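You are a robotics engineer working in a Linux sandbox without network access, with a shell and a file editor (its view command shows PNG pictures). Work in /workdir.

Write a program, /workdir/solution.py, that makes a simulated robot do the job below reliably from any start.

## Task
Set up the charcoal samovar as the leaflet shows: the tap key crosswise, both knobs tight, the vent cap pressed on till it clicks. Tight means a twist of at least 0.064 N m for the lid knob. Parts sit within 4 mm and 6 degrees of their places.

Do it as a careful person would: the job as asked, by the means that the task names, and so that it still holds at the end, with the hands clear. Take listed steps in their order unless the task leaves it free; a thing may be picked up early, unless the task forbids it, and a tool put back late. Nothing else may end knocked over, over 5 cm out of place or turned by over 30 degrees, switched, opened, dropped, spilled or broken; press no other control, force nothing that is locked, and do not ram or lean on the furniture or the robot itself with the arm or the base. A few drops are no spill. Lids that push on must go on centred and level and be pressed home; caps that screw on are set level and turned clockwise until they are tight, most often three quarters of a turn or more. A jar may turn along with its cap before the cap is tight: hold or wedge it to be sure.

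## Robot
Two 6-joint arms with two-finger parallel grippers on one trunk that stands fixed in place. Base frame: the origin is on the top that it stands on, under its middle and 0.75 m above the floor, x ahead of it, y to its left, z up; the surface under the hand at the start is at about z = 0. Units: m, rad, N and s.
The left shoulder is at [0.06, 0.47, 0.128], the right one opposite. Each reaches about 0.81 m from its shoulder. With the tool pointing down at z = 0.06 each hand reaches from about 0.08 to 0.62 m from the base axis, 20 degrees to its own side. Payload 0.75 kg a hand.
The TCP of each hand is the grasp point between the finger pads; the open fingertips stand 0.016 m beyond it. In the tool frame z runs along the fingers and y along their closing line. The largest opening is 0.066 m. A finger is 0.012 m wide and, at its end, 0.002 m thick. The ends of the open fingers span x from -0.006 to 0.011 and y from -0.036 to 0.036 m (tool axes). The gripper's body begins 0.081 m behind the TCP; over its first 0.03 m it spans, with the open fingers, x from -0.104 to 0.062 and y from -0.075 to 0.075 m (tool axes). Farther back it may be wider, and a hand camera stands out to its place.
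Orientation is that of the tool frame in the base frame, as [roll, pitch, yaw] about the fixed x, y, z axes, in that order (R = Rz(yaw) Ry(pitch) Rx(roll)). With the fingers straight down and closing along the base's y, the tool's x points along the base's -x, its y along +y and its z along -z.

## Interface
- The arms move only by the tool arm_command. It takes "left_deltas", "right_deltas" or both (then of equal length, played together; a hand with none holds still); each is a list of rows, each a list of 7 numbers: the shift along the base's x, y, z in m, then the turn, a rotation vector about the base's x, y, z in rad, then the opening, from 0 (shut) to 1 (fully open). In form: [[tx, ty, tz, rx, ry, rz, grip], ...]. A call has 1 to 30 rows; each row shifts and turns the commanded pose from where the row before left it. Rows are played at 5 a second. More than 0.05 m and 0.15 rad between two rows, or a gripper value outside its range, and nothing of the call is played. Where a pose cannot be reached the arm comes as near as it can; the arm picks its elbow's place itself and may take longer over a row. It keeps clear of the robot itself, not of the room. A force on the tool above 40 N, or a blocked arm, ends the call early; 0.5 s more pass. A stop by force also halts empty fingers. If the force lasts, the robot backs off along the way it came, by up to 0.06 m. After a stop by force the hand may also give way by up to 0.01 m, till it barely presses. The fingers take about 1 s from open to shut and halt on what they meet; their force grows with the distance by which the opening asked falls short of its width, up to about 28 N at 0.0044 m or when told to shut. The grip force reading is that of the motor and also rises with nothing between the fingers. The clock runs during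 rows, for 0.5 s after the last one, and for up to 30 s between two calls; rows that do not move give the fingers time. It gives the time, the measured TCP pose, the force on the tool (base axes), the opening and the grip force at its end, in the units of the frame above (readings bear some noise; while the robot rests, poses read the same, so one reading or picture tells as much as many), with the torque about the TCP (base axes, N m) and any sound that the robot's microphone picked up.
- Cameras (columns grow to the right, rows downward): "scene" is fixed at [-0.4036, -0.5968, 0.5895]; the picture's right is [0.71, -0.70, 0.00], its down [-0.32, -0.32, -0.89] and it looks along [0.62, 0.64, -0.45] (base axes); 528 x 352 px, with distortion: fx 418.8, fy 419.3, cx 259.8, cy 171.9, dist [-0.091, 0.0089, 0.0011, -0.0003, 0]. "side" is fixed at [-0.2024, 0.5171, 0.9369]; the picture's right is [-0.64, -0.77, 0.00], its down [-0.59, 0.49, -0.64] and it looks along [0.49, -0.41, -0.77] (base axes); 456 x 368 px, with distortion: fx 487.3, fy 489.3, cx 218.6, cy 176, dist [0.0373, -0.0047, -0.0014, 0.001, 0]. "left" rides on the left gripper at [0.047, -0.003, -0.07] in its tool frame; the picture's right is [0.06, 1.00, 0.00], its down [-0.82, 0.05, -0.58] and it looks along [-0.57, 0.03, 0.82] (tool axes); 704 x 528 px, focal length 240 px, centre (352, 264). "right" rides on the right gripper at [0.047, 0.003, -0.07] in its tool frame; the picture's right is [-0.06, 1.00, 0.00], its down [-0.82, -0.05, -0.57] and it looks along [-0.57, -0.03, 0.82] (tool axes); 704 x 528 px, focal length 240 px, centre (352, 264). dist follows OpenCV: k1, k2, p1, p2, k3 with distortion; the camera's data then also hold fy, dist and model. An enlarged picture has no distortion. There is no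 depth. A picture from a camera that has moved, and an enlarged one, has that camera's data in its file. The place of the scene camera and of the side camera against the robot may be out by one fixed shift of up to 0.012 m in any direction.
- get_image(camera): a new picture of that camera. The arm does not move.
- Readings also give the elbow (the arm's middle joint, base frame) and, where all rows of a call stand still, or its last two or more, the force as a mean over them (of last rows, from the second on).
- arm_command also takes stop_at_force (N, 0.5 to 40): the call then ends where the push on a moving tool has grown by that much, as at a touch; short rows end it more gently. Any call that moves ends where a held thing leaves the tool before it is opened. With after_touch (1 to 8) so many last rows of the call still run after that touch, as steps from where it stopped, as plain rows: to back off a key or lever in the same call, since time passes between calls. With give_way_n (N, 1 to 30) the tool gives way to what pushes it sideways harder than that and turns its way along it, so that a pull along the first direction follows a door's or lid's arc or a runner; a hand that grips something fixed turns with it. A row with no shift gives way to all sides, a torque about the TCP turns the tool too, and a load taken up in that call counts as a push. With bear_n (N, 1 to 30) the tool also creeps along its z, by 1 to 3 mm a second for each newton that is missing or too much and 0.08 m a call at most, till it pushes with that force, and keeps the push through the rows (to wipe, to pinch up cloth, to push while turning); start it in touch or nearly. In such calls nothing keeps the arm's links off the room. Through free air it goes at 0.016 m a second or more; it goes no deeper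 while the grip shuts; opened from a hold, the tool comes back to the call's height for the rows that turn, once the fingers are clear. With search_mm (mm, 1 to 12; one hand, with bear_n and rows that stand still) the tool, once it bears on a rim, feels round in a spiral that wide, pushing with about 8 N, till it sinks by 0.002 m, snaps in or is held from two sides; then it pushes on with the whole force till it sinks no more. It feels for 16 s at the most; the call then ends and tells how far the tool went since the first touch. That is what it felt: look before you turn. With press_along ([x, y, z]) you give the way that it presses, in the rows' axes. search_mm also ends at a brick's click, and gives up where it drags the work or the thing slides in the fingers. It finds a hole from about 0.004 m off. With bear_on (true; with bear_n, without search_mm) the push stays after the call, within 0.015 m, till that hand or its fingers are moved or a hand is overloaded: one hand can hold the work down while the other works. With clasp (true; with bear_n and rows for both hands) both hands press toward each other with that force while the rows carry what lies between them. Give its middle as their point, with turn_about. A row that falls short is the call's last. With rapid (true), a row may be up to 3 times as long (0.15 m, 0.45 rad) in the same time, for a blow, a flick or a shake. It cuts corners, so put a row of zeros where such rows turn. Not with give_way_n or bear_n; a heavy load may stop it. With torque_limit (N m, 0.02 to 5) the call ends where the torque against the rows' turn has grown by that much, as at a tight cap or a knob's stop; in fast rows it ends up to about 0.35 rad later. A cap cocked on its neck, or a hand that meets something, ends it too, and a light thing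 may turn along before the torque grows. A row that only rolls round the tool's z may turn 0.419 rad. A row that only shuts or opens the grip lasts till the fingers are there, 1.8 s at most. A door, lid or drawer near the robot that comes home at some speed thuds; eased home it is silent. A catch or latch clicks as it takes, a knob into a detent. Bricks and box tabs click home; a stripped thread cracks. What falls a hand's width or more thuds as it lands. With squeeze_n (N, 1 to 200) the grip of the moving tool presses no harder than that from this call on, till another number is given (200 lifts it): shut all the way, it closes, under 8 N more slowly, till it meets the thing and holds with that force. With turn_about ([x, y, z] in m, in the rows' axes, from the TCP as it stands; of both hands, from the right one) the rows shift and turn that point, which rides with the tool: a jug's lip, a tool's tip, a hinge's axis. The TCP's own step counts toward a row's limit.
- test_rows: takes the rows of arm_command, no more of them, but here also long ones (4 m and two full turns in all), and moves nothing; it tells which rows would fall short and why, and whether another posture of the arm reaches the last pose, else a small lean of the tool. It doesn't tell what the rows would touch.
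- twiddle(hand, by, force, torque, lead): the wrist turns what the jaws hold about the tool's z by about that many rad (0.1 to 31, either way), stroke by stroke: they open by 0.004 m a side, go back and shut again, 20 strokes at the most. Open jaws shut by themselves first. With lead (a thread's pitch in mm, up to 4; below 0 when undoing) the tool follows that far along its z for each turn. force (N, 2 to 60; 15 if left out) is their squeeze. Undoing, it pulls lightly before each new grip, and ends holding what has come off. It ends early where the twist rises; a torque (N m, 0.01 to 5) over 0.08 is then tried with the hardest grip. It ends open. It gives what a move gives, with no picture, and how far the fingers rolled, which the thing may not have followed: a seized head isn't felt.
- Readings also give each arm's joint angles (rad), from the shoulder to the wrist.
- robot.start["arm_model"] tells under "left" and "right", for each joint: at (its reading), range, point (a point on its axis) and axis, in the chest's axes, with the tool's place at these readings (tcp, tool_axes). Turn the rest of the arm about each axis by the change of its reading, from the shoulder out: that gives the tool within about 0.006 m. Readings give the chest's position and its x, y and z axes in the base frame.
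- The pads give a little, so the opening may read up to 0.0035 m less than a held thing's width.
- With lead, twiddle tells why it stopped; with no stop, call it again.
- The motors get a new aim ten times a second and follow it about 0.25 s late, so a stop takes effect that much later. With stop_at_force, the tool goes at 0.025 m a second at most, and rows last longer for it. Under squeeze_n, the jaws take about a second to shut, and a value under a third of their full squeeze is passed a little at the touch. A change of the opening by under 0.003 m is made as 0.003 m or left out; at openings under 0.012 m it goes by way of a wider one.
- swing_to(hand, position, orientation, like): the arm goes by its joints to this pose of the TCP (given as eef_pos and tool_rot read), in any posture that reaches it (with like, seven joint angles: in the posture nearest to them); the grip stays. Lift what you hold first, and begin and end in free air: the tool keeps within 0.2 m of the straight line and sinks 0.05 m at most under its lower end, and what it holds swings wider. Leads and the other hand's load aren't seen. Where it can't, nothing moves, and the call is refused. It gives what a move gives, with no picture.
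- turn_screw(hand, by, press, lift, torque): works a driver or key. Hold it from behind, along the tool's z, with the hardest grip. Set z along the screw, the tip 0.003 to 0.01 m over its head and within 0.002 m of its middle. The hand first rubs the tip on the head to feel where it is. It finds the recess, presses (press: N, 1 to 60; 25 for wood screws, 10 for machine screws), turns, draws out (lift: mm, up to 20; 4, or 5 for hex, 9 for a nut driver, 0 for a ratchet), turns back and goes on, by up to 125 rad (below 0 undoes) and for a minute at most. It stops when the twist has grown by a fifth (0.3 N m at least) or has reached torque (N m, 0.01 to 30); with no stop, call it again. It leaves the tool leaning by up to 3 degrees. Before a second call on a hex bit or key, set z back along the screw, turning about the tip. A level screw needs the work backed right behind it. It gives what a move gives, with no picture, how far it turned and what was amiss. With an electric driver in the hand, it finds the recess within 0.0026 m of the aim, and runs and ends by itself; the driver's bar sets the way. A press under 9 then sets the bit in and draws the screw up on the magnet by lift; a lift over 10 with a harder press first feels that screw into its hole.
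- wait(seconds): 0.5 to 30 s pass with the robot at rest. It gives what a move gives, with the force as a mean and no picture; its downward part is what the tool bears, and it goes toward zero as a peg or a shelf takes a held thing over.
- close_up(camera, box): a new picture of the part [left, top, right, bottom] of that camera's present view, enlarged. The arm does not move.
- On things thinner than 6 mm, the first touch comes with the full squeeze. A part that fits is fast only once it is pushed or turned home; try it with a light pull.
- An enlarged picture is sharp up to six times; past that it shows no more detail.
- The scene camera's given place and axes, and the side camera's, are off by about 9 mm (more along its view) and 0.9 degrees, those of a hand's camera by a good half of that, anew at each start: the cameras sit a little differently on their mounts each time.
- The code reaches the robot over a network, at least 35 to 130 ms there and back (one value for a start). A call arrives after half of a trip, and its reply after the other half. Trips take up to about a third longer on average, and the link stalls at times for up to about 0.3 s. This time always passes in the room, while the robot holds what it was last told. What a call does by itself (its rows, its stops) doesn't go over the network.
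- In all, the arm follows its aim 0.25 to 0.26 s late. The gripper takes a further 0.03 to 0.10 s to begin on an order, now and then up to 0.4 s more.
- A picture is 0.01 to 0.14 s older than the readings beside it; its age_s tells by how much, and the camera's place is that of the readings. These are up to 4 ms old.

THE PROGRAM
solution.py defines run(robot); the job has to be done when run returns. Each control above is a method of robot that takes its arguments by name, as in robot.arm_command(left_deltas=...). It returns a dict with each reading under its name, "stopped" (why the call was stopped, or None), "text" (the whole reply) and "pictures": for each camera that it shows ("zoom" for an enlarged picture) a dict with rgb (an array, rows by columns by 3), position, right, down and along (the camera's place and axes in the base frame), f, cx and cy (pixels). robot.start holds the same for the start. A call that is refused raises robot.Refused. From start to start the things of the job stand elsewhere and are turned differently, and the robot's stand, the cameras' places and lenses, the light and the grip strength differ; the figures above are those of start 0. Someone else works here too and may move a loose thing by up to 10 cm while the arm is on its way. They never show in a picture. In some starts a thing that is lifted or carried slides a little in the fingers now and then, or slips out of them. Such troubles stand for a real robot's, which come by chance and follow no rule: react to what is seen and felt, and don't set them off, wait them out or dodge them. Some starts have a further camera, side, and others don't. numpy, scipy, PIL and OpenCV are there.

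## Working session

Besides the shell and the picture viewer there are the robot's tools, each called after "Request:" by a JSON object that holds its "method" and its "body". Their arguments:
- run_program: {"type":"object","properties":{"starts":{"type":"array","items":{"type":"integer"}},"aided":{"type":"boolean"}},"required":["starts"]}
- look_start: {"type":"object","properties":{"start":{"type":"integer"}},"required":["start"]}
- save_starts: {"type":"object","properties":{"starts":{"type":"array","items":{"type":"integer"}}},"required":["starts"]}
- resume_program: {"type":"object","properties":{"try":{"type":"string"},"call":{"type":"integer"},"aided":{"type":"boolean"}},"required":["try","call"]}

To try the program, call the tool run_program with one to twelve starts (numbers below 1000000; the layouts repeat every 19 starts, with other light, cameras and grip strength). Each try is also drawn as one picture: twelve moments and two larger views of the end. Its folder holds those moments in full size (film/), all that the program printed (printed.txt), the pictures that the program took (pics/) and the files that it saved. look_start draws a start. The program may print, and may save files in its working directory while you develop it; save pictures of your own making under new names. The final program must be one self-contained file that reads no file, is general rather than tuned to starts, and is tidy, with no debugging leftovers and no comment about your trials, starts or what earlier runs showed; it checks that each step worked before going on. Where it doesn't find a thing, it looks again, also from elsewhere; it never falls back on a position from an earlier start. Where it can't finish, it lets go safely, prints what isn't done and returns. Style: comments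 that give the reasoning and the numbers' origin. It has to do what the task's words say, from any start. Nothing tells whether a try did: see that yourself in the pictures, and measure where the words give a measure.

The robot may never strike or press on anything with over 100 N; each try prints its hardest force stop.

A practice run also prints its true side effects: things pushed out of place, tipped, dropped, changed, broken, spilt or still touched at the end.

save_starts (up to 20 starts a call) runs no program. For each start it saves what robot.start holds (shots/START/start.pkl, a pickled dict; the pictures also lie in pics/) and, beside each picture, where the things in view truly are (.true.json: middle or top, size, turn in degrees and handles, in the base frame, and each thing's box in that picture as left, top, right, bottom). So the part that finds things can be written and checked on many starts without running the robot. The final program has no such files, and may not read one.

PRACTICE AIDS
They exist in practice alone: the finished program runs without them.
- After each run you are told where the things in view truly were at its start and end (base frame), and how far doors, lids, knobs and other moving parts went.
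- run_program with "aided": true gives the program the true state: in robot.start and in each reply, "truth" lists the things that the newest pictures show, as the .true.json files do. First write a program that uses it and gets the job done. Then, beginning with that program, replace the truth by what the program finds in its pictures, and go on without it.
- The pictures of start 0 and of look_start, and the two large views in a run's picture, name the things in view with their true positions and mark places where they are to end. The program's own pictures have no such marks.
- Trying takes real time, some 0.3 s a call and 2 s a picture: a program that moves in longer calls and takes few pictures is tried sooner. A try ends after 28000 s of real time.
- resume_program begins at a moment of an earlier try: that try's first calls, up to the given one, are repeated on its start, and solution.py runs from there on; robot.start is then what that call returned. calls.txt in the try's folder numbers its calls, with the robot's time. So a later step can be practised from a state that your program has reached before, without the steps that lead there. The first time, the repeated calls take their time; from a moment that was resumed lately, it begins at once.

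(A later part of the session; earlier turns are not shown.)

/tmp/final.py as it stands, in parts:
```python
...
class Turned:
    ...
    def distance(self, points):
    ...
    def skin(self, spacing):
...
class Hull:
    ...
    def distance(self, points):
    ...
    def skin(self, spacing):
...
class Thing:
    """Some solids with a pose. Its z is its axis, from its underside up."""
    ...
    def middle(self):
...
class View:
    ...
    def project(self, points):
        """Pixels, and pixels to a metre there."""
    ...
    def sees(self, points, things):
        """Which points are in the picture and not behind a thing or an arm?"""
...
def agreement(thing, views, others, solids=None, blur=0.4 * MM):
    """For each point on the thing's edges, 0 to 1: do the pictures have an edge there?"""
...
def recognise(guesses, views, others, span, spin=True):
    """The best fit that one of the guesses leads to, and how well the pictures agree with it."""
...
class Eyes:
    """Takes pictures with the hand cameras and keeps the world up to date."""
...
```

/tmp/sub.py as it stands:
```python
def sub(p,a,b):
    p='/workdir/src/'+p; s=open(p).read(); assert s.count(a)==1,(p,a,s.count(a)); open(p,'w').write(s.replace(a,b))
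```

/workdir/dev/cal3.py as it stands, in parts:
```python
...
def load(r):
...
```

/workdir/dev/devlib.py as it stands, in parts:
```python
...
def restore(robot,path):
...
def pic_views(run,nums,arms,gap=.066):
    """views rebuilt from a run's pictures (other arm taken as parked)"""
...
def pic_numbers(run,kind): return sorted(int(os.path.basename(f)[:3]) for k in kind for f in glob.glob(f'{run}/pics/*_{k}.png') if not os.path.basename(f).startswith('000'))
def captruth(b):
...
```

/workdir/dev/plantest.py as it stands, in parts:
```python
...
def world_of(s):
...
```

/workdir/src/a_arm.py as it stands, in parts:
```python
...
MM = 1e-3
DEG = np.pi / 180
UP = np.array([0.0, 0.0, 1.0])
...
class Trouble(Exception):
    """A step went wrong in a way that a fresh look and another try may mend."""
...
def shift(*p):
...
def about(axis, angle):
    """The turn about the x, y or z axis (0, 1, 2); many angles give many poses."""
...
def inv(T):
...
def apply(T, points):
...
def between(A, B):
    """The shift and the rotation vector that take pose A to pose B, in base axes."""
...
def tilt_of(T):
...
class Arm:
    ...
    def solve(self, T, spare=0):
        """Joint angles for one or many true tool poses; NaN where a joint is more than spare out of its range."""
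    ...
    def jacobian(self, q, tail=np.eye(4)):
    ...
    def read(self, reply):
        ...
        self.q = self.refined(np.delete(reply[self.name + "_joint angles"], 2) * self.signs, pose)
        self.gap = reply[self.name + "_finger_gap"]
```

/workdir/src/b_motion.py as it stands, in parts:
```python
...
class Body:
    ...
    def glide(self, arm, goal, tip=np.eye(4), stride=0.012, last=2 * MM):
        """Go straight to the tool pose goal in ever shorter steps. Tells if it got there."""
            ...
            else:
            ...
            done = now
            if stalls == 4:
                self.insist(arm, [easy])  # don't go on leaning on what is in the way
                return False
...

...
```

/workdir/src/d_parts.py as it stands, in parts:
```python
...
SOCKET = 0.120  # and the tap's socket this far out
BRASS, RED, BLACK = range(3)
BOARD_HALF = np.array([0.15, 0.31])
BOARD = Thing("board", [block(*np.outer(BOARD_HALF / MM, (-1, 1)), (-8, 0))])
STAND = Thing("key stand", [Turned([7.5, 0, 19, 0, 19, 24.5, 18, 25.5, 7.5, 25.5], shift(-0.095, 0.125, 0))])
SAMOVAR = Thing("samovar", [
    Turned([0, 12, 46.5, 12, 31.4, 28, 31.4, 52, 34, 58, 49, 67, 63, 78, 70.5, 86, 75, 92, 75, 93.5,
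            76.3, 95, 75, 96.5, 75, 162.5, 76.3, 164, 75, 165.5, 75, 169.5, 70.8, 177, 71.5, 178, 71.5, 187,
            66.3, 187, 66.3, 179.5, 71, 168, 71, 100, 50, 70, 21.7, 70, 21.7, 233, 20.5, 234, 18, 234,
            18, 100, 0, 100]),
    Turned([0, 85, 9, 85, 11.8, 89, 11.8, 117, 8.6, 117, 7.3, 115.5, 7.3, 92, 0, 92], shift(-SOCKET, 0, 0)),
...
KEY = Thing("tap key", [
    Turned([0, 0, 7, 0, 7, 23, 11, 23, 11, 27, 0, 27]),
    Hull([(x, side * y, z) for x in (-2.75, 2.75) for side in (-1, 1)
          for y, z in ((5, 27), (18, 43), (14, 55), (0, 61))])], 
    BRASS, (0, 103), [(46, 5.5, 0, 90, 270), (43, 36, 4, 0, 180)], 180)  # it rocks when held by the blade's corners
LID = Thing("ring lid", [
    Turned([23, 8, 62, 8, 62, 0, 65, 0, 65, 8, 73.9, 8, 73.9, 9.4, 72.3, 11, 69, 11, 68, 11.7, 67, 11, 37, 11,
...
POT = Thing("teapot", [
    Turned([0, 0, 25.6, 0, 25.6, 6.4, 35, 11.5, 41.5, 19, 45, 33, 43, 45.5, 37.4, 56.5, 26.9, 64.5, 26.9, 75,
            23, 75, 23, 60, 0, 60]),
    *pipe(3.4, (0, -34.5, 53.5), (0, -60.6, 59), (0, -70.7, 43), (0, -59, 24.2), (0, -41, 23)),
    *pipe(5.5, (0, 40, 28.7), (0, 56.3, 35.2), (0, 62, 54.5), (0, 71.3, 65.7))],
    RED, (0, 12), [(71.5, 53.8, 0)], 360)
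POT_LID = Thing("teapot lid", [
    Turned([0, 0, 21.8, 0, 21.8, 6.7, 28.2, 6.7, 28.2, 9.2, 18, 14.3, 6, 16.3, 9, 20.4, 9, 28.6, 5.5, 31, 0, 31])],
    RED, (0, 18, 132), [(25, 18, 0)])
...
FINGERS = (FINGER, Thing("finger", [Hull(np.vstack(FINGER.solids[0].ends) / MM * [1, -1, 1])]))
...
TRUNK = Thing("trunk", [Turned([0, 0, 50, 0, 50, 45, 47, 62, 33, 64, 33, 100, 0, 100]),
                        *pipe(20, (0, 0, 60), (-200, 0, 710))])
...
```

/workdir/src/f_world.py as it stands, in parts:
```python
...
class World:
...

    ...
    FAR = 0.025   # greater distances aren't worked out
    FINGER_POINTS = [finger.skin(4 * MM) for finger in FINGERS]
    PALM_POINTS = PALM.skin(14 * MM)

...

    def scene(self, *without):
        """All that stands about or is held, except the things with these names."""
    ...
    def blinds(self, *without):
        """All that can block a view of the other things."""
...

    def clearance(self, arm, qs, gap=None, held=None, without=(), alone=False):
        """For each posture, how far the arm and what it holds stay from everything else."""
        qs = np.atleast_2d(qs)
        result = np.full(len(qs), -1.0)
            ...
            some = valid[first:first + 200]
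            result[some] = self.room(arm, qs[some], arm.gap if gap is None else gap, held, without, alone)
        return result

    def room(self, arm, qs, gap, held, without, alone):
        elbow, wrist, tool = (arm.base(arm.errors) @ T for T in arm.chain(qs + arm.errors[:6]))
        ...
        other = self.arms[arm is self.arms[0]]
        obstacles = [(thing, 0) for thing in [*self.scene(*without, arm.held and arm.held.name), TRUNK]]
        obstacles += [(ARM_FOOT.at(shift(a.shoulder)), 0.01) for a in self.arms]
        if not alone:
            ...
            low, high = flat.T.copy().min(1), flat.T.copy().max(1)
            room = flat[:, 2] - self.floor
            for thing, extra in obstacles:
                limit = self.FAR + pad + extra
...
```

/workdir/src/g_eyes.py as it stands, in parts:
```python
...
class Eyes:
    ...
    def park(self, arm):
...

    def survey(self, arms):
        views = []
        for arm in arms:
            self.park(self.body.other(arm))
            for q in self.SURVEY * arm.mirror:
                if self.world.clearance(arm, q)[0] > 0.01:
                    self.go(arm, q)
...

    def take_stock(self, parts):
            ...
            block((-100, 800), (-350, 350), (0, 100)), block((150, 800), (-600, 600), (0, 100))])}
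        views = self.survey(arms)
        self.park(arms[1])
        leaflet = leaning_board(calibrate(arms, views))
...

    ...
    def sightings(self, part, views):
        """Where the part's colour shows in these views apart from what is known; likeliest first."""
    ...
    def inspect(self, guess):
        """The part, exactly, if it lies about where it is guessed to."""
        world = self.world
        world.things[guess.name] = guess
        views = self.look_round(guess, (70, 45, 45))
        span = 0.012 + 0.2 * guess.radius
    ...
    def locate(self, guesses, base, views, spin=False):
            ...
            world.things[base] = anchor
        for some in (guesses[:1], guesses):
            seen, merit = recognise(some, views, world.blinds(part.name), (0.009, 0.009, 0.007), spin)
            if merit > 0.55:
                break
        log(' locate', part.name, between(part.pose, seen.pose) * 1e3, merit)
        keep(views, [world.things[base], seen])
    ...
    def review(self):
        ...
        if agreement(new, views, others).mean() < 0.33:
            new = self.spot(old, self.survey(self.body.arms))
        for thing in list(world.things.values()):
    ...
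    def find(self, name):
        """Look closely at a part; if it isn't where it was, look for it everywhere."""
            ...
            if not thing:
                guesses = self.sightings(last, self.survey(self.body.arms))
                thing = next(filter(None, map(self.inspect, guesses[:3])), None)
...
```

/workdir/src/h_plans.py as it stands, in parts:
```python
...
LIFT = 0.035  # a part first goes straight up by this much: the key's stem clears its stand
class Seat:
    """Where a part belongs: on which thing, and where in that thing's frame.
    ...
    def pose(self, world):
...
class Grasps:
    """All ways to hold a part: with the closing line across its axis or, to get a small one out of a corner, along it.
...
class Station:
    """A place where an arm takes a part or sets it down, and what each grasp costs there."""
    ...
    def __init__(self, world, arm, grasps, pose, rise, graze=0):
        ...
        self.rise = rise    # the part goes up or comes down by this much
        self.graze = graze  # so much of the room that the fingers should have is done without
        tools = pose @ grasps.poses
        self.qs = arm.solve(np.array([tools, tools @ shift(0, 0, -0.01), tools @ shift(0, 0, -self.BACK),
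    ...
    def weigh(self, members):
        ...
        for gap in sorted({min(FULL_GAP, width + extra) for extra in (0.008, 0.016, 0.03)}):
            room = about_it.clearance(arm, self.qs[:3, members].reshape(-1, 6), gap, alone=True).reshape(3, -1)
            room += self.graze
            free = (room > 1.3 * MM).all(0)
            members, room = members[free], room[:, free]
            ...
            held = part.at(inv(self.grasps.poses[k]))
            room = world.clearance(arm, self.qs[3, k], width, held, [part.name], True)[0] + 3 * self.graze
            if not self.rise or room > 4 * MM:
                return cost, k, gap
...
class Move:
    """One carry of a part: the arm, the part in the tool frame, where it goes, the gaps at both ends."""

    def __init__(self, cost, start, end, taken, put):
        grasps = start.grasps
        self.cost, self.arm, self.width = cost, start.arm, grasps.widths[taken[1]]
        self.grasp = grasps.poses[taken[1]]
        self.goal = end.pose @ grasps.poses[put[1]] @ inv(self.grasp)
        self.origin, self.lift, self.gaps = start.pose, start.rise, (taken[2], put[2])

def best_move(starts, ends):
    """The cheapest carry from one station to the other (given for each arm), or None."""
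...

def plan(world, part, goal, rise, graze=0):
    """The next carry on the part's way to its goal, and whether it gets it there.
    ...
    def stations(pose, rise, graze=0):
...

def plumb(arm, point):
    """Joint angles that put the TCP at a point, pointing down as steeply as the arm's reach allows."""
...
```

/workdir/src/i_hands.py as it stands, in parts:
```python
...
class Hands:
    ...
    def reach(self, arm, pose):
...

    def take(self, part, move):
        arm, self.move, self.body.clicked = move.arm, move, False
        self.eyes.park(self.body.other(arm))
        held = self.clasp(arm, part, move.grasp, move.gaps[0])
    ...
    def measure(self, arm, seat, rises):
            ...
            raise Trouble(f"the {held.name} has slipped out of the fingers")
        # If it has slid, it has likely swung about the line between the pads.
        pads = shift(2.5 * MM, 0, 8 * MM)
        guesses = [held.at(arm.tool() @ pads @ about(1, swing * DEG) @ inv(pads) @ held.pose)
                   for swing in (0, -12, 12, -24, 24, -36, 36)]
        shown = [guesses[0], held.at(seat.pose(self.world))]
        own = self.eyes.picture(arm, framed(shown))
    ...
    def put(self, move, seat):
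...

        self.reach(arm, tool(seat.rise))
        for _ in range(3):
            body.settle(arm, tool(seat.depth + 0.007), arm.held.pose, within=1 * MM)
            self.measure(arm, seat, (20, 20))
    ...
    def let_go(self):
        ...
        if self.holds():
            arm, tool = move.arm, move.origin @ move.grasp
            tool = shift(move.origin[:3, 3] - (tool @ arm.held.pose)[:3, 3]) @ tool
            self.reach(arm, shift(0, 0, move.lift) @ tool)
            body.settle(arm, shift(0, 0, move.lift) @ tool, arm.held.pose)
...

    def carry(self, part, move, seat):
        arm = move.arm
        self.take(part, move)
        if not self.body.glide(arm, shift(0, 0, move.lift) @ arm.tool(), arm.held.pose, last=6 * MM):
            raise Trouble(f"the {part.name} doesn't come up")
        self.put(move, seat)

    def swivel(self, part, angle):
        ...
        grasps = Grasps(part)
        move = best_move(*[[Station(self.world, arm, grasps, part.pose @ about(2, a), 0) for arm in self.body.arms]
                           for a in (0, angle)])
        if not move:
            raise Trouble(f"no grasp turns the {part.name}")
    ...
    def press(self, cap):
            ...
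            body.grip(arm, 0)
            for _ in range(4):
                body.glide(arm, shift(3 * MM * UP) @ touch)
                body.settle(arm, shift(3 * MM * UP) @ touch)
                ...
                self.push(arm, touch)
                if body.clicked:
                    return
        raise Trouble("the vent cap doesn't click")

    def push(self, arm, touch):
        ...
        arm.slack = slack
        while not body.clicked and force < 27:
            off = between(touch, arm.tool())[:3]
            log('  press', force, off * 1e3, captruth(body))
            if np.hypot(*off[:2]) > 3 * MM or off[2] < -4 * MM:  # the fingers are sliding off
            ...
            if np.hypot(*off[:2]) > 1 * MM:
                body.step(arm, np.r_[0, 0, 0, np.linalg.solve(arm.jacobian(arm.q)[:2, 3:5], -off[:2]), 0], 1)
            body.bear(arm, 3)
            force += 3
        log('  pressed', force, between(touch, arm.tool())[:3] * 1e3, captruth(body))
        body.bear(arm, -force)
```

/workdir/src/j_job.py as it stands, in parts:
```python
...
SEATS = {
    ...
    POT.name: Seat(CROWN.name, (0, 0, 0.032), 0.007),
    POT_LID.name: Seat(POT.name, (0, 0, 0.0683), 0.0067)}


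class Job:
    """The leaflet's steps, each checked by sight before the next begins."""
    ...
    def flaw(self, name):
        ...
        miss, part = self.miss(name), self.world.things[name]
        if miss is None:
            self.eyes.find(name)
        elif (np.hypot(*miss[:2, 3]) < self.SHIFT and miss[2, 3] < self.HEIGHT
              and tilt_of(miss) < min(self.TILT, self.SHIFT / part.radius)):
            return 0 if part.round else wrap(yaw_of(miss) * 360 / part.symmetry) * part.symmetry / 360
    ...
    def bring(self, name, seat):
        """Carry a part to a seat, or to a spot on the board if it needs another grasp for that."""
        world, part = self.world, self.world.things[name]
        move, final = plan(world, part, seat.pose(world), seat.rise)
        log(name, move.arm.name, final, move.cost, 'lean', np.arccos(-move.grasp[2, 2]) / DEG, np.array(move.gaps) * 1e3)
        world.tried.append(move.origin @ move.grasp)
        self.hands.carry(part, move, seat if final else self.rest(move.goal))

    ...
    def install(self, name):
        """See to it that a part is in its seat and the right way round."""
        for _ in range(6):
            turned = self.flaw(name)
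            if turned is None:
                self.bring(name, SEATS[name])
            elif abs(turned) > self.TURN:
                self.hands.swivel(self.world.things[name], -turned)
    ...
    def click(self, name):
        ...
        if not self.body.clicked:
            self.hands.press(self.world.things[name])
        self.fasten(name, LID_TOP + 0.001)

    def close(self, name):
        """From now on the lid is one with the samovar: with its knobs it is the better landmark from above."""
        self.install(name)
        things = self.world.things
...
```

View /workdir/v/a.png

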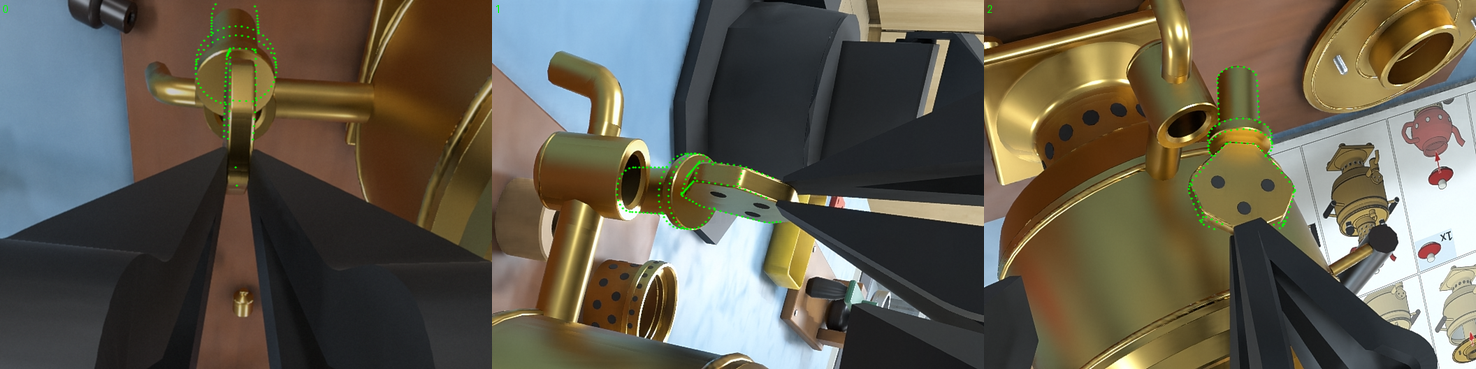

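```bash
cd /workdir; cat > /tmp/t8.py <<'E'
import sys; sys.path.insert(0,'/workdir/dev')
from draw import *
import collections
rng=np.random.default_rng(0); R=[]
for run in sorted(glob.glob('runs/038*')+glob.glob('runs/041*')):
    b,w,_=restore(None,run+'/s1.state')
    nums=pic_numbers(run,('left','right'))[:28]; V=pic_views(run,nums,w.arms)
    idx=[int(np.argmin(abs(Eyes.SURVEY*v.arm.mirror-v.q).max(1))) for v in V]
    for t in w.things.values():
        if not t.grips: continue
        o=w.blinds(t.name); a=rng.uniform(0,6.3); d=rng.uniform(.015,.06); m=t.at(shift(d*np.cos(a),d*np.sin(a),0)@t.pose)
        pts=apply(t.pose,t.skin(t.radius/3))
        for v,k in zip(V,idx):
            A=agreement(t,[v],o,blur=1*MM)[3:]; B=agreement(m,[v],o,blur=1*MM)[3:]
            R.append((run[5:],t.name,v.arm.name,k,v.sees(pts,o).mean(),v.project(t.middle)[1],A.sum(),len(A),B.sum(),len(B)))
pickle.dump(R,open('/tmp/t8.pkl','wb'))
E
python3 /tmp/t8.py; cat > /tmp/t9.py <<'E'
import pickle,itertools,collections,numpy as np
R=pickle.load(open('/tmp/t8.pkl','rb')); D=collections.defaultdict(lambda:np.zeros((14,5)))
for run,n,arm,k,seen,sc,a,na,b,nb in R: D[run,n][k]+=[seen,a,na,b,nb]
out=[]
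for ks in [*itertools.combinations(range(14),1),*itertools.combinations(range(14),2)]:
    X=np.array([d[list(ks)].sum(0) for d in D.values()]); A=X[:,1]/(X[:,2]+3); B=X[:,3]/(X[:,4]+3)
    out.append(((A<.35).sum()+(B>.35).sum(),ks,np.percentile(A,[0,5,50]).round(2),np.percentile(B,[50,95,100]).round(2),X[:,0].min().round(2)))
for n in (1,2):
  for o in sorted([o for o in out if len(o[1])==n],key=lambda o:(o[0],-o[2][0]))[:5]: print(o)
print(len(D))
E
python3 /tmp/t9.py
```

```text
(np.int64(1), (3,), array([0.05, 0.43, 0.52]), array([0.14, 0.26, 0.31]), np.float64(0.04))
(np.int64(3), (10,), array([0.04, 0.43, 0.56]), array([0.12, 0.23, 0.46]), np.float64(0.17))
(np.int64(3), (1,), array([0.02, 0.41, 0.54]), array([0.12, 0.27, 0.37]), np.float64(0.15))
(np.int64(4), (5,), array([0.06, 0.44, 0.59]), array([0.13, 0.26, 0.46]), np.float64(0.02))
(np.int64(5), (6,), array([0.  , 0.36, 0.52]), array([0.14, 0.3 , 0.35]), np.float64(0.0))
(np.int64(1), (2, 12), array([0.08, 0.45, 0.58]), array([0.17, 0.29, 0.32]), np.float64(0.81))
(np.int64(1), (5, 12), array([0.08, 0.45, 0.59]), array([0.16, 0.29, 0.34]), np.float64(0.09))
(np.int64(1), (7, 12), array([0.08, 0.47, 0.61]), array([0.16, 0.28, 0.34]), np.float64(0.15))
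(np.int64(1), (10, 12), array([0.08, 0.45, 0.58]), array([0.16, 0.26, 0.35]), np.float64(0.99))
(np.int64(1), (1, 13), array([0.07, 0.45, 0.6 ]), array([0.15, 0.27, 0.3 ]), np.float64(0.58))
96
```

```bash
cd /workdir; python3 - <<'E'
import sys; sys.path.insert(0,'/tmp')
from sub import sub
# force-aware glide
sub('a_arm.py','''        self.gap = reply[self.name + "_finger_gap"]
''','''        self.gap = reply[self.name + "_finger_gap"]
        self.force = np.linalg.norm(reply[self.name + "_contact_force"])  # up to 15 N of it is friction
''')
sub('b_motion.py','''            if stalls == 4:
''','''            if stalls == 4 or (stalls and arm.force > 25):
''')
# key grips
sub('d_parts.py','''    BRASS, (0, 103), [(46, 5.5, 0, 90, 270), (43, 36, 4, 0, 180)], 180)  # it rocks when held by the blade's corners
''','''    BRASS, (0, 103), [(46, 5.5, 0, 90, 270), (9, 14, 3), (12, 14, 3)], 180)  # if it lies, only the stem can be held
''')
# graze only on fixed things
sub('f_world.py','''    def clearance(self, arm, qs, gap=None, held=None, without=(), alone=False):
        """For each posture, how far the arm and what it holds stay from everything else."""
''','''    def loose(self, *without):
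        """The parts that still lie about, except those with these names."""
        return [thing for thing in self.scene(*without) if thing.grips and thing.middle[2] < self.floor + 0.1]

    def clearance(self, arm, qs, gap=None, held=None, without=(), alone=False, graze=0):
        """For each posture, how far the arm and what it holds stay from everything else.

        What a light touch can't upset counts as graze farther off.
        """
''')
sub('f_world.py','''gap is None else gap, held, without, alone)''','''gap is None else gap, held, without, alone, graze)''')
sub('f_world.py','''    def room(self, arm, qs, gap, held, without, alone):''','''    def room(self, arm, qs, gap, held, without, alone, graze):''')
sub('f_world.py','''        obstacles = [(thing, 0) for thing in [*self.scene(*without, arm.held and arm.held.name), TRUNK]]
''','''        obstacles = [(thing, -graze * (thing.name in (BOARD.name, STAND.name, TRUNK.name)))
                     for thing in [*self.scene(*without, arm.held and arm.held.name), TRUNK]]
''')
sub('f_world.py','''            room = flat[:, 2] - self.floor
''','''            room = flat[:, 2] - self.floor + graze
''')
sub('h_plans.py','''        self.graze = graze  # so much of the room that the fingers should have is done without
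''','''        self.graze = graze  # in a tight corner, the fingers may come this much nearer to fixed things
''')
sub('h_plans.py','''            room = about_it.clearance(arm, self.qs[:3, members].reshape(-1, 6), gap, alone=True).reshape(3, -1)
            room += self.graze
''','''            room = about_it.clearance(arm, self.qs[:3, members].reshape(-1, 6), gap, alone=True, graze=self.graze)
            room = room.reshape(3, -1)
''')
sub('h_plans.py','''            room = world.clearance(arm, self.qs[3, k], width, held, [part.name], True)[0] + 3 * self.graze
''','''            room = world.clearance(arm, self.qs[3, k], width, held, [part.name], True, 3 * self.graze)[0]
''')
s=open('src/h_plans.py').read()
a=s.index('def plan(world'); b=s.index('def plumb(')
s=s[:a]+'''def stations(world, grasps, pose, rise, graze=0):
    return [Station(world, arm, grasps, pose, rise, graze) for arm in world.arms]


def detour(world, starts, ends=None):
    """The best carry to a free spot of the board, where the part is stood up or laid another way round."""
    grasps, board, options = starts[0].grasps, world.things[BOARD.name], []
    part = grasps.part
    skin = part.skin(part.radius / 6)
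    for tries in range(120):
        lie = part.pose if tries % 2 and tilt_of(part.pose) > 60 * DEG else np.eye(4)
        lie = about(2, world.random.uniform(-np.pi, np.pi)) @ shift(-apply(lie, part.centre)) @ lie
        points = apply(lie, skin)
        foot = abs(points[points[:, 2] < points[:, 2].min() + 3 * MM, :2]).max(0)
        place = world.random.uniform(-1, 1, 2) * (BOARD_HALF - foot - 0.015)
        spot = board.pose @ shift(*place, -points[:, 2].min()) @ lie
        if min(thing.distance(apply(spot, skin)).min() for thing in world.blinds(part.name)) > 0.025:
            there = stations(world, grasps, spot, LIFT)
            move = best_move(starts, there)
            if move:
                onward = best_move(there, ends) if ends else move  # without one, it will need yet another spot
                options.append((move.cost + (onward.cost if onward else 100)
                                + 3 * np.linalg.norm(spot[:3, 3] - part.middle), move))
            if sum(cost < 100 for cost, _ in options) == 4:
                break
    return min(options, key=lambda option: option[0])[1] if options else None


def plan(world, part, goal, rise):
    """The next carry on the part's way to its goal, and whether it gets it there.

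    If no grasp fits both ends, the part goes in another way round, to be turned there, or else by a detour.
    If it can't be taken at all, its nearest neighbour has to make room.
    """
    grasps = Grasps(part)
    ends = stations(world, grasps, goal, rise)
    for graze in (0, 3.5 * MM):
        starts = stations(world, grasps, part.pose, max(LIFT, rise), graze)
        for start, tried in itertools.product(starts, world.tried):  # a grasp that has failed here may fail again
            apart = between(tried, part.pose @ grasps.poses) / np.repeat([0.02, 20 * DEG], 3)
            start.rough += 1.5 * (np.linalg.norm(apart, axis=1) < 1)
        for angles in [(0,)] if part.round else [(0,), (-30, 30), (-60, 60), (-90, 90)]:
            moves = [best_move(starts, stations(world, grasps, goal @ about(2, angle * DEG), rise) if angle else ends)
                     for angle in angles]
            if any(moves):
                return min(filter(None, moves), key=lambda move: move.cost), True
        if move := detour(world, starts, ends):
            return move, False
    for other in sorted(world.loose(part.name), key=lambda other: other.distance(part.middle[None], 1)[0])[:2]:
        if move := detour(world, stations(world, Grasps(other), other.pose, LIFT)):
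            return move, False
    raise Trouble(f"no grasp takes the {part.name} to its place")


'''+s[b:]
open('src/h_plans.py','w').write(s)
sub('h_plans.py','''    """One carry of a part: the arm, the part in the tool frame, where it goes, the gaps at both ends."""''','''    """One carry of a part: the arm, the grasp, where it goes, the gaps at both ends."""''')
sub('h_plans.py','''        self.cost, self.arm, self.width = cost, start.arm, grasps.widths[taken[1]]
''','''        self.cost, self.part, self.arm, self.width = cost, grasps.part, start.arm, grasps.widths[taken[1]]
''')
sub('h_plans.py','''        self.origin, self.lift, self.gaps = start.pose, start.rise, (taken[2], put[2])''','''        self.lift, self.gaps = start.rise, (taken[2], put[2])''')
# hands
sub('i_hands.py','''    def take(self, part, move):
        arm, self.move, self.body.clicked = move.arm, move, False
''','''    def take(self, move):
        arm, part, self.move, self.body.clicked = move.arm, move.part, move, False
''')
sub('i_hands.py','''        # If it has slid, it has likely swung about the line between the pads.
        pads = shift(2.5 * MM, 0, 8 * MM)
        guesses = [held.at(arm.tool() @ pads @ about(1, swing * DEG) @ inv(pads) @ held.pose)
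                   for swing in (0, -12, 12, -24, 24, -36, 36)]
''','''        # If it has slid, it has likely sunk, or swung about the line between the pads.
        pads = shift(2.5 * MM, 0, 8 * MM)
        guesses = [held.at(shift(0, 0, -sink * MM) @ arm.tool() @ pads @ about(1, swing * DEG) @ inv(pads) @ held.pose)
                   for sink in (0, 10, 20) for swing in (0, -12, 12, -24, 24, -36, 36)]
''')
sub('i_hands.py','''        self.reach(arm, tool(seat.rise))
''','''        for height in (seat.rise + 0.02, seat.rise + 0.01):  # stop well above, in case it has slid on the way
            if world.clearance(arm, arm.solve(tool(height)), held=arm.held)[0] > 0.006:
                self.reach(arm, tool(height))
                self.measure(arm, seat, (20,))
                break
        self.reach(arm, tool(seat.rise))
''')
sub('i_hands.py','''            arm, tool = move.arm, move.origin @ move.grasp
            tool = shift(move.origin[:3, 3] - (tool @ arm.held.pose)[:3, 3]) @ tool
''','''            arm, origin = move.arm, move.part.pose
            tool = origin @ inv(arm.held.pose)
            if world.clearance(arm, arm.solve(tool), graze=3.5 * MM)[0] < 0:  # it has swung too far to lie as it did
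                tool = origin @ move.grasp
                tool = shift(origin[:3, 3] - (tool @ arm.held.pose)[:3, 3]) @ tool
''')
sub('i_hands.py','''    def carry(self, part, move, seat):
        arm = move.arm
        self.take(part, move)
''','''    def carry(self, move, seat):
        arm = move.arm
        self.take(move)
''')
sub('i_hands.py','''f"the {part.name} doesn't come up"''','''f"the {move.part.name} doesn't come up"''')
sub('i_hands.py','''        move = best_move(*[[Station(self.world, arm, grasps, part.pose @ about(2, a), 0) for arm in self.body.arms]
                           for a in (0, angle)])
''','''        move = best_move(*[stations(self.world, grasps, part.pose @ about(2, a), 0) for a in (0, angle)])
''')
sub('i_hands.py','''        self.take(part, move)
        try:
            self.body.glide(arm, arm.tool() @ arm.held.pose @ about(2, angle) @ inv(arm.held.pose), arm.held.pose, last=1 * MM)
''','''        self.take(move)
        try:
            held = arm.held.pose
            self.body.glide(arm, arm.tool() @ held @ about(2, angle) @ inv(held), held, last=1 * MM)
''')
sub('i_hands.py','''            for _ in range(4):
                body.glide(arm, shift(3 * MM * UP) @ touch)''','''            for _ in range(3):
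                body.glide(arm, shift(3 * MM * UP) @ touch)''')
sub('i_hands.py','''                if body.clicked:
                    return
        raise Trouble("the vent cap doesn't click")
''','''                if body.clicked:
                    break
''')
sub('i_hands.py','''        while not body.clicked and force < 27:
''','''        while not body.clicked and force < 24 and arm.force < 31:  # it takes about 10 N
''')
sub('i_hands.py','''np.linalg.solve(arm.jacobian(arm.q)[:2, 3:5], -off[:2]), 0], 1)''','''np.linalg.solve(arm.jacobian(arm.q)[:2, 3:5], -0.6 * off[:2]), 0], 1)''')
sub('i_hands.py','''off * 1e3, captruth(body))''','''off * 1e3, arm.force)''')
sub('i_hands.py','''[:3] * 1e3, captruth(body))''','''[:3] * 1e3, arm.force)''')
# eyes
sub('g_eyes.py','''    def survey(self, arms):
        views = []
        for arm in arms:
            self.park(self.body.other(arm))
            for q in self.SURVEY * arm.mirror:
''','''    def survey(self, postures=SURVEY):
        views = []
        for arm in self.body.arms:
            self.park(self.body.other(arm))
            for q in postures * arm.mirror:
''')
sub('g_eyes.py','''        views = self.survey(arms)
''','''        views = self.survey()
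''')
sub('g_eyes.py','''self.spot(old, self.survey(self.body.arms))''','''self.spot(old, self.survey())''')
sub('g_eyes.py','''self.sightings(last, self.survey(self.body.arms))''','''self.sightings(last, self.survey())''')
sub('g_eyes.py','''        for some in (guesses[:1], guesses):
            seen, merit = recognise(some, views, world.blinds(part.name), (0.009, 0.009, 0.007), spin)
            if merit > 0.55:
                break
''','''        seen, merit = part, 0
        for some in (guesses[:1], guesses):
            if merit < 0.55:
                found = recognise(some, views, world.blinds(part.name), (0.009, 0.009, 0.007), spin)
                seen, merit = max((seen, merit), found, key=lambda pair: pair[1])
''')
s=open('src/g_eyes.py').read()
s+='''
    def recount(self, *without):
        """Someone may have moved a part, even into a hand's way. Find again any that isn't seen in its place."""
        parts = self.world.loose(*without)
        views = self.survey(self.SURVEY[3:4]) if parts else []
        for part in parts:
            # In whole views the agreement is over 0.4 where a part is, and up to 0.3 beside it.
            log(' recount', part.name, agreement(part, views, self.world.blinds(part.name), blur=1 * MM).mean()) if agreement(part, views, self.world.blinds(part.name), blur=1 * MM).mean() < 0.42 else 0  # DEV
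            if agreement(part, views, self.world.blinds(part.name), blur=1 * MM).mean() < 0.37:
                self.find(part.name)
'''
open('src/g_eyes.py','w').write(s)
# job
sub('j_job.py','''        if miss is None:
            self.eyes.find(name)
''','''        if miss is None:
            self.eyes.recount(name)
            self.eyes.find(name)
''')
sub('j_job.py','''        world, part = self.world, self.world.things[name]
        move, final = plan(world, part, seat.pose(world), seat.rise)
        log(name, move.arm.name''','''        world = self.world
        move, final = plan(world, world.things[name], seat.pose(world), seat.rise)
        log(move.part.name, move.width * 1e3, move.goal[:3, 3] * 1e3, move.arm.name''')
sub('j_job.py','''        world.tried.append(move.origin @ move.grasp)
        self.hands.carry(part, move, seat if final else self.rest(move.goal))''','''        world.tried.append(move.part.pose @ move.grasp)
        self.hands.carry(move, seat if final else self.rest(move.goal))''')
sub('j_job.py','''            self.hands.press(self.world.things[name])
        self.fasten''','''            self.hands.press(self.world.things[name])
        if not self.body.clicked:  # a click can go unheard, but it takes the cap 1 mm lower than it stood
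            miss = self.miss(name)
            if miss is None or miss[2, 3] > -0.85 * MM:
                raise Trouble(f"the {name} doesn't click")
        self.fasten''')
sub('j_job.py','''        for _ in range(6):
            turned = self.flaw(name)''','''        for _ in range(8):
            turned = self.flaw(name)''')
E
grep -n "origin\|survey(" src/*.py; python3 /tmp/t5.py | tail -2
cat > /tmp/t10.py <<'E'
import sys; sys.path.insert(0,'/workdir/dev')
from plantest import *
for s in map(int,sys.argv[1:]):
    w,S=world_of(s); rng=np.random.default_rng(s); k0=w.things['tap key']; sk=KEY.skin(.003)
    while True:
        T=shift(*(k0.middle[:2]+rng.normal(0,.03,2)),0)@about(2,rng.uniform(0,6.3))@about(1,103*DEG)@shift(-KEY.centre); p=apply(T,sk)
        on=w.things['board'].distance(p*[1,1,0]+[0,0,.004])<0
        if on.any() and not on.all(): continue
        T=shift(0,0,-p[:,2].min()+.008*on.all())@T
        d=min(t.distance(apply(T,sk)).min() for t in w.blinds('tap key'))
        if d>0: break
    w.things['tap key']=KEY.at(T); print('\n',s,w.things['tap key'].middle*1e3,'free %.0f'%(d*1e3),end=' ')
    for k in range(5):
        t0=time.time()
        try: m,final=plan(w,w.things['tap key'],S@shift(-SOCKET,0,.093),.036)
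        except Trouble: print('NONE'); break
        w.things[m.part.name]=m.part.at(m.goal)
        print(f"{m.part.name} {m.arm.name[0]}{np.arccos(-m.grasp[2,2])/DEG:.0f}/{m.cost:.1f} at {m.goal[:2,3]*1e3} t{tilt_of(m.goal)/DEG:.0f} w{m.width*1e3:.0f} {time.time()-t0:.0f}s >",end=' ',flush=True)
        if final: break
E
(timeout 550 python3 /tmp/t10.py 0 1 2 3 4 5 > /tmp/o1 2>&1 & timeout 550 python3 /tmp/t10.py 14 15 16 17 18 11 > /tmp/o2 2>&1; wait); cat /tmp/o1 /tmp/o2
```

```text
src/g_eyes.py:110:    def survey(self, postures=SURVEY):
src/g_eyes.py:127:        views = self.survey()
src/g_eyes.py:213:            new = self.spot(old, self.survey())
src/g_eyes.py:225:                guesses = self.sightings(last, self.survey())
src/g_eyes.py:235:        views = self.survey(self.SURVEY[3:4]) if parts else []
src/i_hands.py:127:            arm, origin = move.arm, move.part.pose
src/i_hands.py:128:            tool = origin @ inv(arm.held.pose)
src/i_hands.py:130:                tool = origin @ move.grasp
src/i_hands.py:131:                tool = shift(origin[:3, 3] - (tool @ arm.held.pose)[:3, 3]) @ tool
left False 11.416181889870213 0.032100000000000004 (np.float64(0.040100000000000004), np.float64(0.040100000000000004)) [205. 203.  14.] 74.69298019491005 15.996682167053223
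left True 2.1267481003617834 0.025 (np.float64(0.041), np.float64(0.055)) [313.  75. 201.] 1.5926940848252804e-05 18.272985696792603

 0 [228. 109.  15.] free 6 tap key l100/8.6 at [ 150. -139.] t103 w14 20s > tap key r105/6.9 at [ 151. -162.] t103 w14 22s > tap key l90/7.5 at [218. 145.] t103 w14 30s > tap key l80/6.9 at [ 146. -170.] t103 w14 38s > tap key r105/7.0 at [ 253. -318.] t103 w14 39s > 
 1 [122. 189.  15.] free 4 tap key l90/6.8 at [192. 241.] t103 w14 40s > tap key l75/6.5 at [192. 244.] t103 w14 36s > tap key l105/7.8 at [300. 201.] t103 w14 40s > tap key l105/7.8 at [357. 218.] t103 w14 15s > tap key l85/7.3 at [168. 209.] t103 w14 16s > 
 2 [107. 254.   7.] free 54 tap key l95/7.5 at [206. -24.] t103 w14 22s > tap key r85/7.6 at [235. -10.] t103 w14 33s > tap key r75/6.6 at [ 216. -164.] t103 w14 27s > tap key r70/6.5 at [ 190. -142.] t103 w14 45s > tap key r80/6.6 at [172.  12.] t103 w14 40s > 
 3 [ 47. 134.   7.] free 60 tap key l70/6.5 at [158. 200.] t103 w14 26s > tap key l70/6.5 at [184. 189.] t103 w14 33s > 
 14 [101. 225.   7.] free 60 tap key l75/7.4 at [220.  60.] t103 w14 30s > tap key l75/7.4 at [236.  45.] t103 w14 22s > tap key r80/8.5 at [294. -68.] t103 w14 18s > tap key r85/8.6 at [347. -68.] t103 w14 15s > tap key r85/8.1 at [266.  23.] t103 w14 15s > 
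 15 [243. 198.  15.] free 38 tap key l105/7.0 at [242. 199.] t103 w14 27s > tap key l105/7.3 at [361. 203.] t103 w14 19s > tap key l105/7.1 at [221. 193.] t103 w14 12s > tap key l105/7.2 at [245. 198.] t103 w14 20s > tap key l70/6.6 at [186. 201.] t103 w14 37s > 
 16 [211. 155.  15.] free 24 tap key l70/6.8 at [241. 201.] t103 w14 37s > tap key r80/8.4 at [ 369. -162.] t103 w14 39s > tap key r80/8.1 at [ 320. -147.] t103 w14 23s > tap key r95/8.9 at [ 277. -169.] t103 w14 18s > tap key r105/8.8 at [ 401. -118.] t103 w14 17s > 
 17 [295. 234.  15.] free 37 tap key l105/8.2 at [274. 287.] t103 w14 20s > tap key l80/8.2 at [300. 227.] t103 w14 31s > tap key l90/7.7 at [308. 288.] t103 w14 31s > tap key l100/6.9 at [431. 272.] t103 w14 27s > tap key l100/7.4 at [241.  -0.] t103 w14 18s > 
 18 [214. 121.  15.] free 4 ring lid l5/3.3 at [345. 140.] t0 w56 29s > tap key l80/8.0 at [243. 153.] t103 w14 25s > 
```

```bash
cd /workdir; cat > /tmp/t11.py <<'E'
import sys; sys.path.insert(0,'/workdir/dev')
from plantest import *
w,S=world_of(2)
def clear(P,T,gap,floor):
    F=np.vstack([w.FINGER_POINTS[0]+[0,gap/2,0],w.FINGER_POINTS[1]-[0,gap/2,0]])
    return np.array([min(apply(T@p,F)[:,2].min()-floor,apply(T@p,w.PALM_POINTS)[:,2].min()-.008-floor) for p in P])
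for grip in [(6,14,3),(9,14,3),(12,14,3),(15,14,3),(21,22,3),(23.5,22,3),(25,22,3)]:
    K=Thing('k',KEY.solids,BRASS,(0,103),[(*grip,0,180)],180); G=Grasps(K)
    lean=np.array([np.arctan2(-p[0,2],-p[2,2])/DEG for p in G.poses]); dep=np.array([-(inv(p)@[0,0,grip[0]*MM,1])[2]*-1e3 for p in G.poses])
    L=about(1,103*DEG); low=apply(L,KEY.skin(.003))[:,2].min()
    up=clear(G.poses,np.eye(4),grip[1]*MM+.008,0); lying=clear(G.poses,L,grip[1]*MM+.008,low)
    print(grip,'exist',sorted(set(np.round(abs(lean)).astype(int).tolist())),'\n   stand',sorted(set(np.round(abs(lean[up>.0013])).astype(int).tolist())),'\n   both',[(int(round(lean[i])),int(round(dep[i])),round(up[i]*1e3),round(lying[i]*1e3)) for i in np.flatnonzero((up>.0013)&(lying>.0013))])
E
python3 /tmp/t11.py
```

```text
(6, 14, 3) exist [0, 5, 10, 15, 20, 50, 60, 65, 70, 75, 80, 85, 90, 95, 100, 105] 
   stand [0, 5, 10, 15] 
   both []
(9, 14, 3) exist [0, 5, 10, 15, 20, 65, 70, 75, 80, 85, 90, 95, 100, 105] 
   stand [0, 5, 10, 15] 
   both []
(12, 14, 3) exist [0, 5, 10, 15, 80, 85, 90, 95, 100, 105] 
   stand [0, 5, 10, 15] 
   both []
(15, 14, 3) exist [0, 5, 10, 15, 100, 105] 
   stand [0, 5, 10, 15] 
   both []
(21, 22, 3) exist [0, 5, 10, 15, 20, 25, 30, 50, 55, 60, 65, 70, 75, 80, 85, 90, 95, 100, 105] 
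   stand [0, 5, 10, 15, 20, 25, 30, 50, 55, 60] 
   both []
(23.5, 22, 3) exist [0, 5, 10, 15, 20, 25, 30, 60, 65, 70, 75, 80, 85, 90, 95, 100, 105] 
   stand [0, 5, 10, 15, 20, 25, 30, 60] 
   both []
(25, 22, 3) exist [0, 5, 10, 15, 20, 25, 30, 60, 65, 70, 75, 80, 85, 90, 95, 100, 105] 
   stand [0, 5, 10, 15, 20, 25, 30] 
   both []
```

```bash
cd /workdir; python3 - <<'E'
import sys; sys.path.insert(0,'/tmp')
from sub import sub
sub('d_parts.py','''[(46, 5.5, 0, 90, 270), (9, 14, 3), (12, 14, 3)], 180)  # if it lies, only the stem can be held''','''[(46, 5.5, 0, 90, 270), (24.5, 22, 4, 0, 180)], 180)  # by the blade or, if it lies flat, the collar''')
sub('f_world.py','''    FINGER_POINTS = [finger.skin(4 * MM) for finger in FINGERS]
''','''    PAD_LINE = np.linspace((2.5, 0, 16), (2.5, 4, -45), 20) * MM  # a thin part could pass between a finger's edges
    FINGER_POINTS = [np.vstack([FINGERS[0].skin(4 * MM), PAD_LINE]), np.vstack([FINGERS[1].skin(4 * MM), PAD_LINE * [1, -1, 1]])]
''')
sub('h_plans.py','''            room = world.clearance(arm, self.qs[3, k], width, held, [part.name], True, 3 * self.graze)[0]
            if not self.rise or room > 4 * MM:
''','''            shut = world.clearance(arm, self.qs[0, k], width, None, [part.name], True, self.graze)[0]
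            lifted = world.clearance(arm, self.qs[3, k], width, held, [part.name], True, 3 * self.graze)[0]
            if shut > 0.5 * MM and (lifted > 4 * MM or not self.rise):
''')
sub('j_job.py','''    POT_LID.name: Seat(POT.name, (0, 0, 0.0683), 0.0067)}
''','''    POT_LID.name: Seat(POT.name, (0, 0, 0.0683), 0.0067)}
# Fingers round the key's collar would meet the socket, so they let it slide down the second half of its way.
HALFWAY = Seat(SAMOVAR.name, (-SOCKET, 0, 0.104), 0.013)
''')
sub('j_job.py','''                self.bring(name, SEATS[name])
''','''                flat = name == KEY.name and tilt_of(self.world.things[name].pose) > 60 * DEG
                self.bring(name, HALFWAY if flat else SEATS[name])
''')
E
sed -i "s/S@shift(-SOCKET,0,.093),.036)/*((S@shift(-SOCKET,0,.104),.025) if tilt_of(w.things['tap key'].pose)>1 else (S@shift(-SOCKET,0,.093),.036)))/; s/t{tilt_of(m.goal)\/DEG:.0f}/t{tilt_of(m.goal)\/DEG:.0f} y{yaw_of(m.goal)\/DEG:.0f}/" /tmp/t10.py
(timeout 550 python3 /tmp/t10.py 0 1 2 3 4 5 6 7 > /tmp/o1 2>&1 & timeout 550 python3 /tmp/t10.py 14 15 16 17 18 11 12 13 > /tmp/o2 2>&1; wait); cat /tmp/o1 /tmp/o2
```

```text
 0 [228. 109.  15.] free 6 ring lid l5/3.3 at [345. 140.] t0 y-22 w56 7s > knob0 r105/4.6 at [ 237. -231.] t93 y83 w25 21s > ring lid l5/3.5 at [327. 193.] t0 y174 w56 15s > ring lid l0/2.9 at [337. 167.] t0 y-13 w56 7s > ring lid l0/2.9 at [320. 196.] t0 y-154 w56 9s > 
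 1 [122. 189.  15.] free 4 tap key l95/10.5 at [140.  25.] t0 y-60 w22 4s > 
 2 [107. 254.   7.] free 54 tap key l80/8.6 at [190.  75.] t0 y0 w22 2s > 
 3 [ 47. 134.   7.] free 60 tap key l65/7.9 at [190. -25.] t0 y-30 w22 3s > 
 4 [216. 180.  15.] free 33 tap key l95/8.0 at [240. -25.] t0 y-30 w22 3s > 
 5 [206.  60.  15.] free 8 ring lid l5/3.3 at [395. 140.] t0 y-22 w56 9s > ring lid l15/3.4 at [355. 165.] t0 y-21 w56 19s > ring lid l10/3.3 at [368. 145.] t0 y-29 w56 13s > ring lid l15/3.5 at [368. 142.] t0 y-8 w56 19s > ring lid l15/3.4 at [369. 151.] t0 y-65 w56 21s > 
 6 [212. 203.  15.] free 25 tap key l85/8.2 at [190.  25.] t0 y-30 w22 3s > 
 7 [223. 184.  15.] free 18 tap key l85/9.7 at [190.  25.] t0 y-30 w22 3s > 
 14 [101. 225.   7.] free 60 tap key l65/7.9 at [240.  75.] t0 y0 w22 3s > 
 15 [243. 198.  15.] free 38 tap key l90/9.4 at [190.  25.] t0 y-30 w22 2s > 
 16 [211. 155.  15.] free 24 tap key l70/8.3 at [190. -25.] t0 y-30 w22 4s > 
 17 [295. 234.  15.] free 37 tap key l65/7.9 at [240.  75.] t0 y0 w22 2s > 
 18 [214. 121.  15.] free 4 ring lid l5/3.3 at [345. 140.] t0 y-22 w56 8s > knob0 r95/3.9 at [ 183. -262.] t93 y7 w25 26s > knob0 r45/3.7 at [ 175. -261.] t0 y-27 w25 16s > ring lid l5/3.3 at [337. 167.] t0 y-13 w56 16s > ring lid l0/2.9 at [320. 196.] t0 y-154 w56 12s > 
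 11 [240. 230.  15.] free 33 tap key l65/8.1 at [240.  25.] t0 y0 w22 2s > 
 12 [252. 261.  15.] free 51 tap key l65/9.2 at [240.  25.] t0 y0 w22 2s > 
 13 [296. 107.  15.] free 15 ring lid l5/3.3 at [395. 190.] t0 y-22 w56 9s > ring lid l25/3.7 at [352. 238.] t0 y-159 w56 13s > knob0 l35/2.8 at [207.  99.] t0 y-107 w25 19s > ring lid l0/3.6 at [371. 239.] t0 y178 w56 6s > ring lid l0/2.9 at [375. 218.] t0 y-30 w56 8s > 
```

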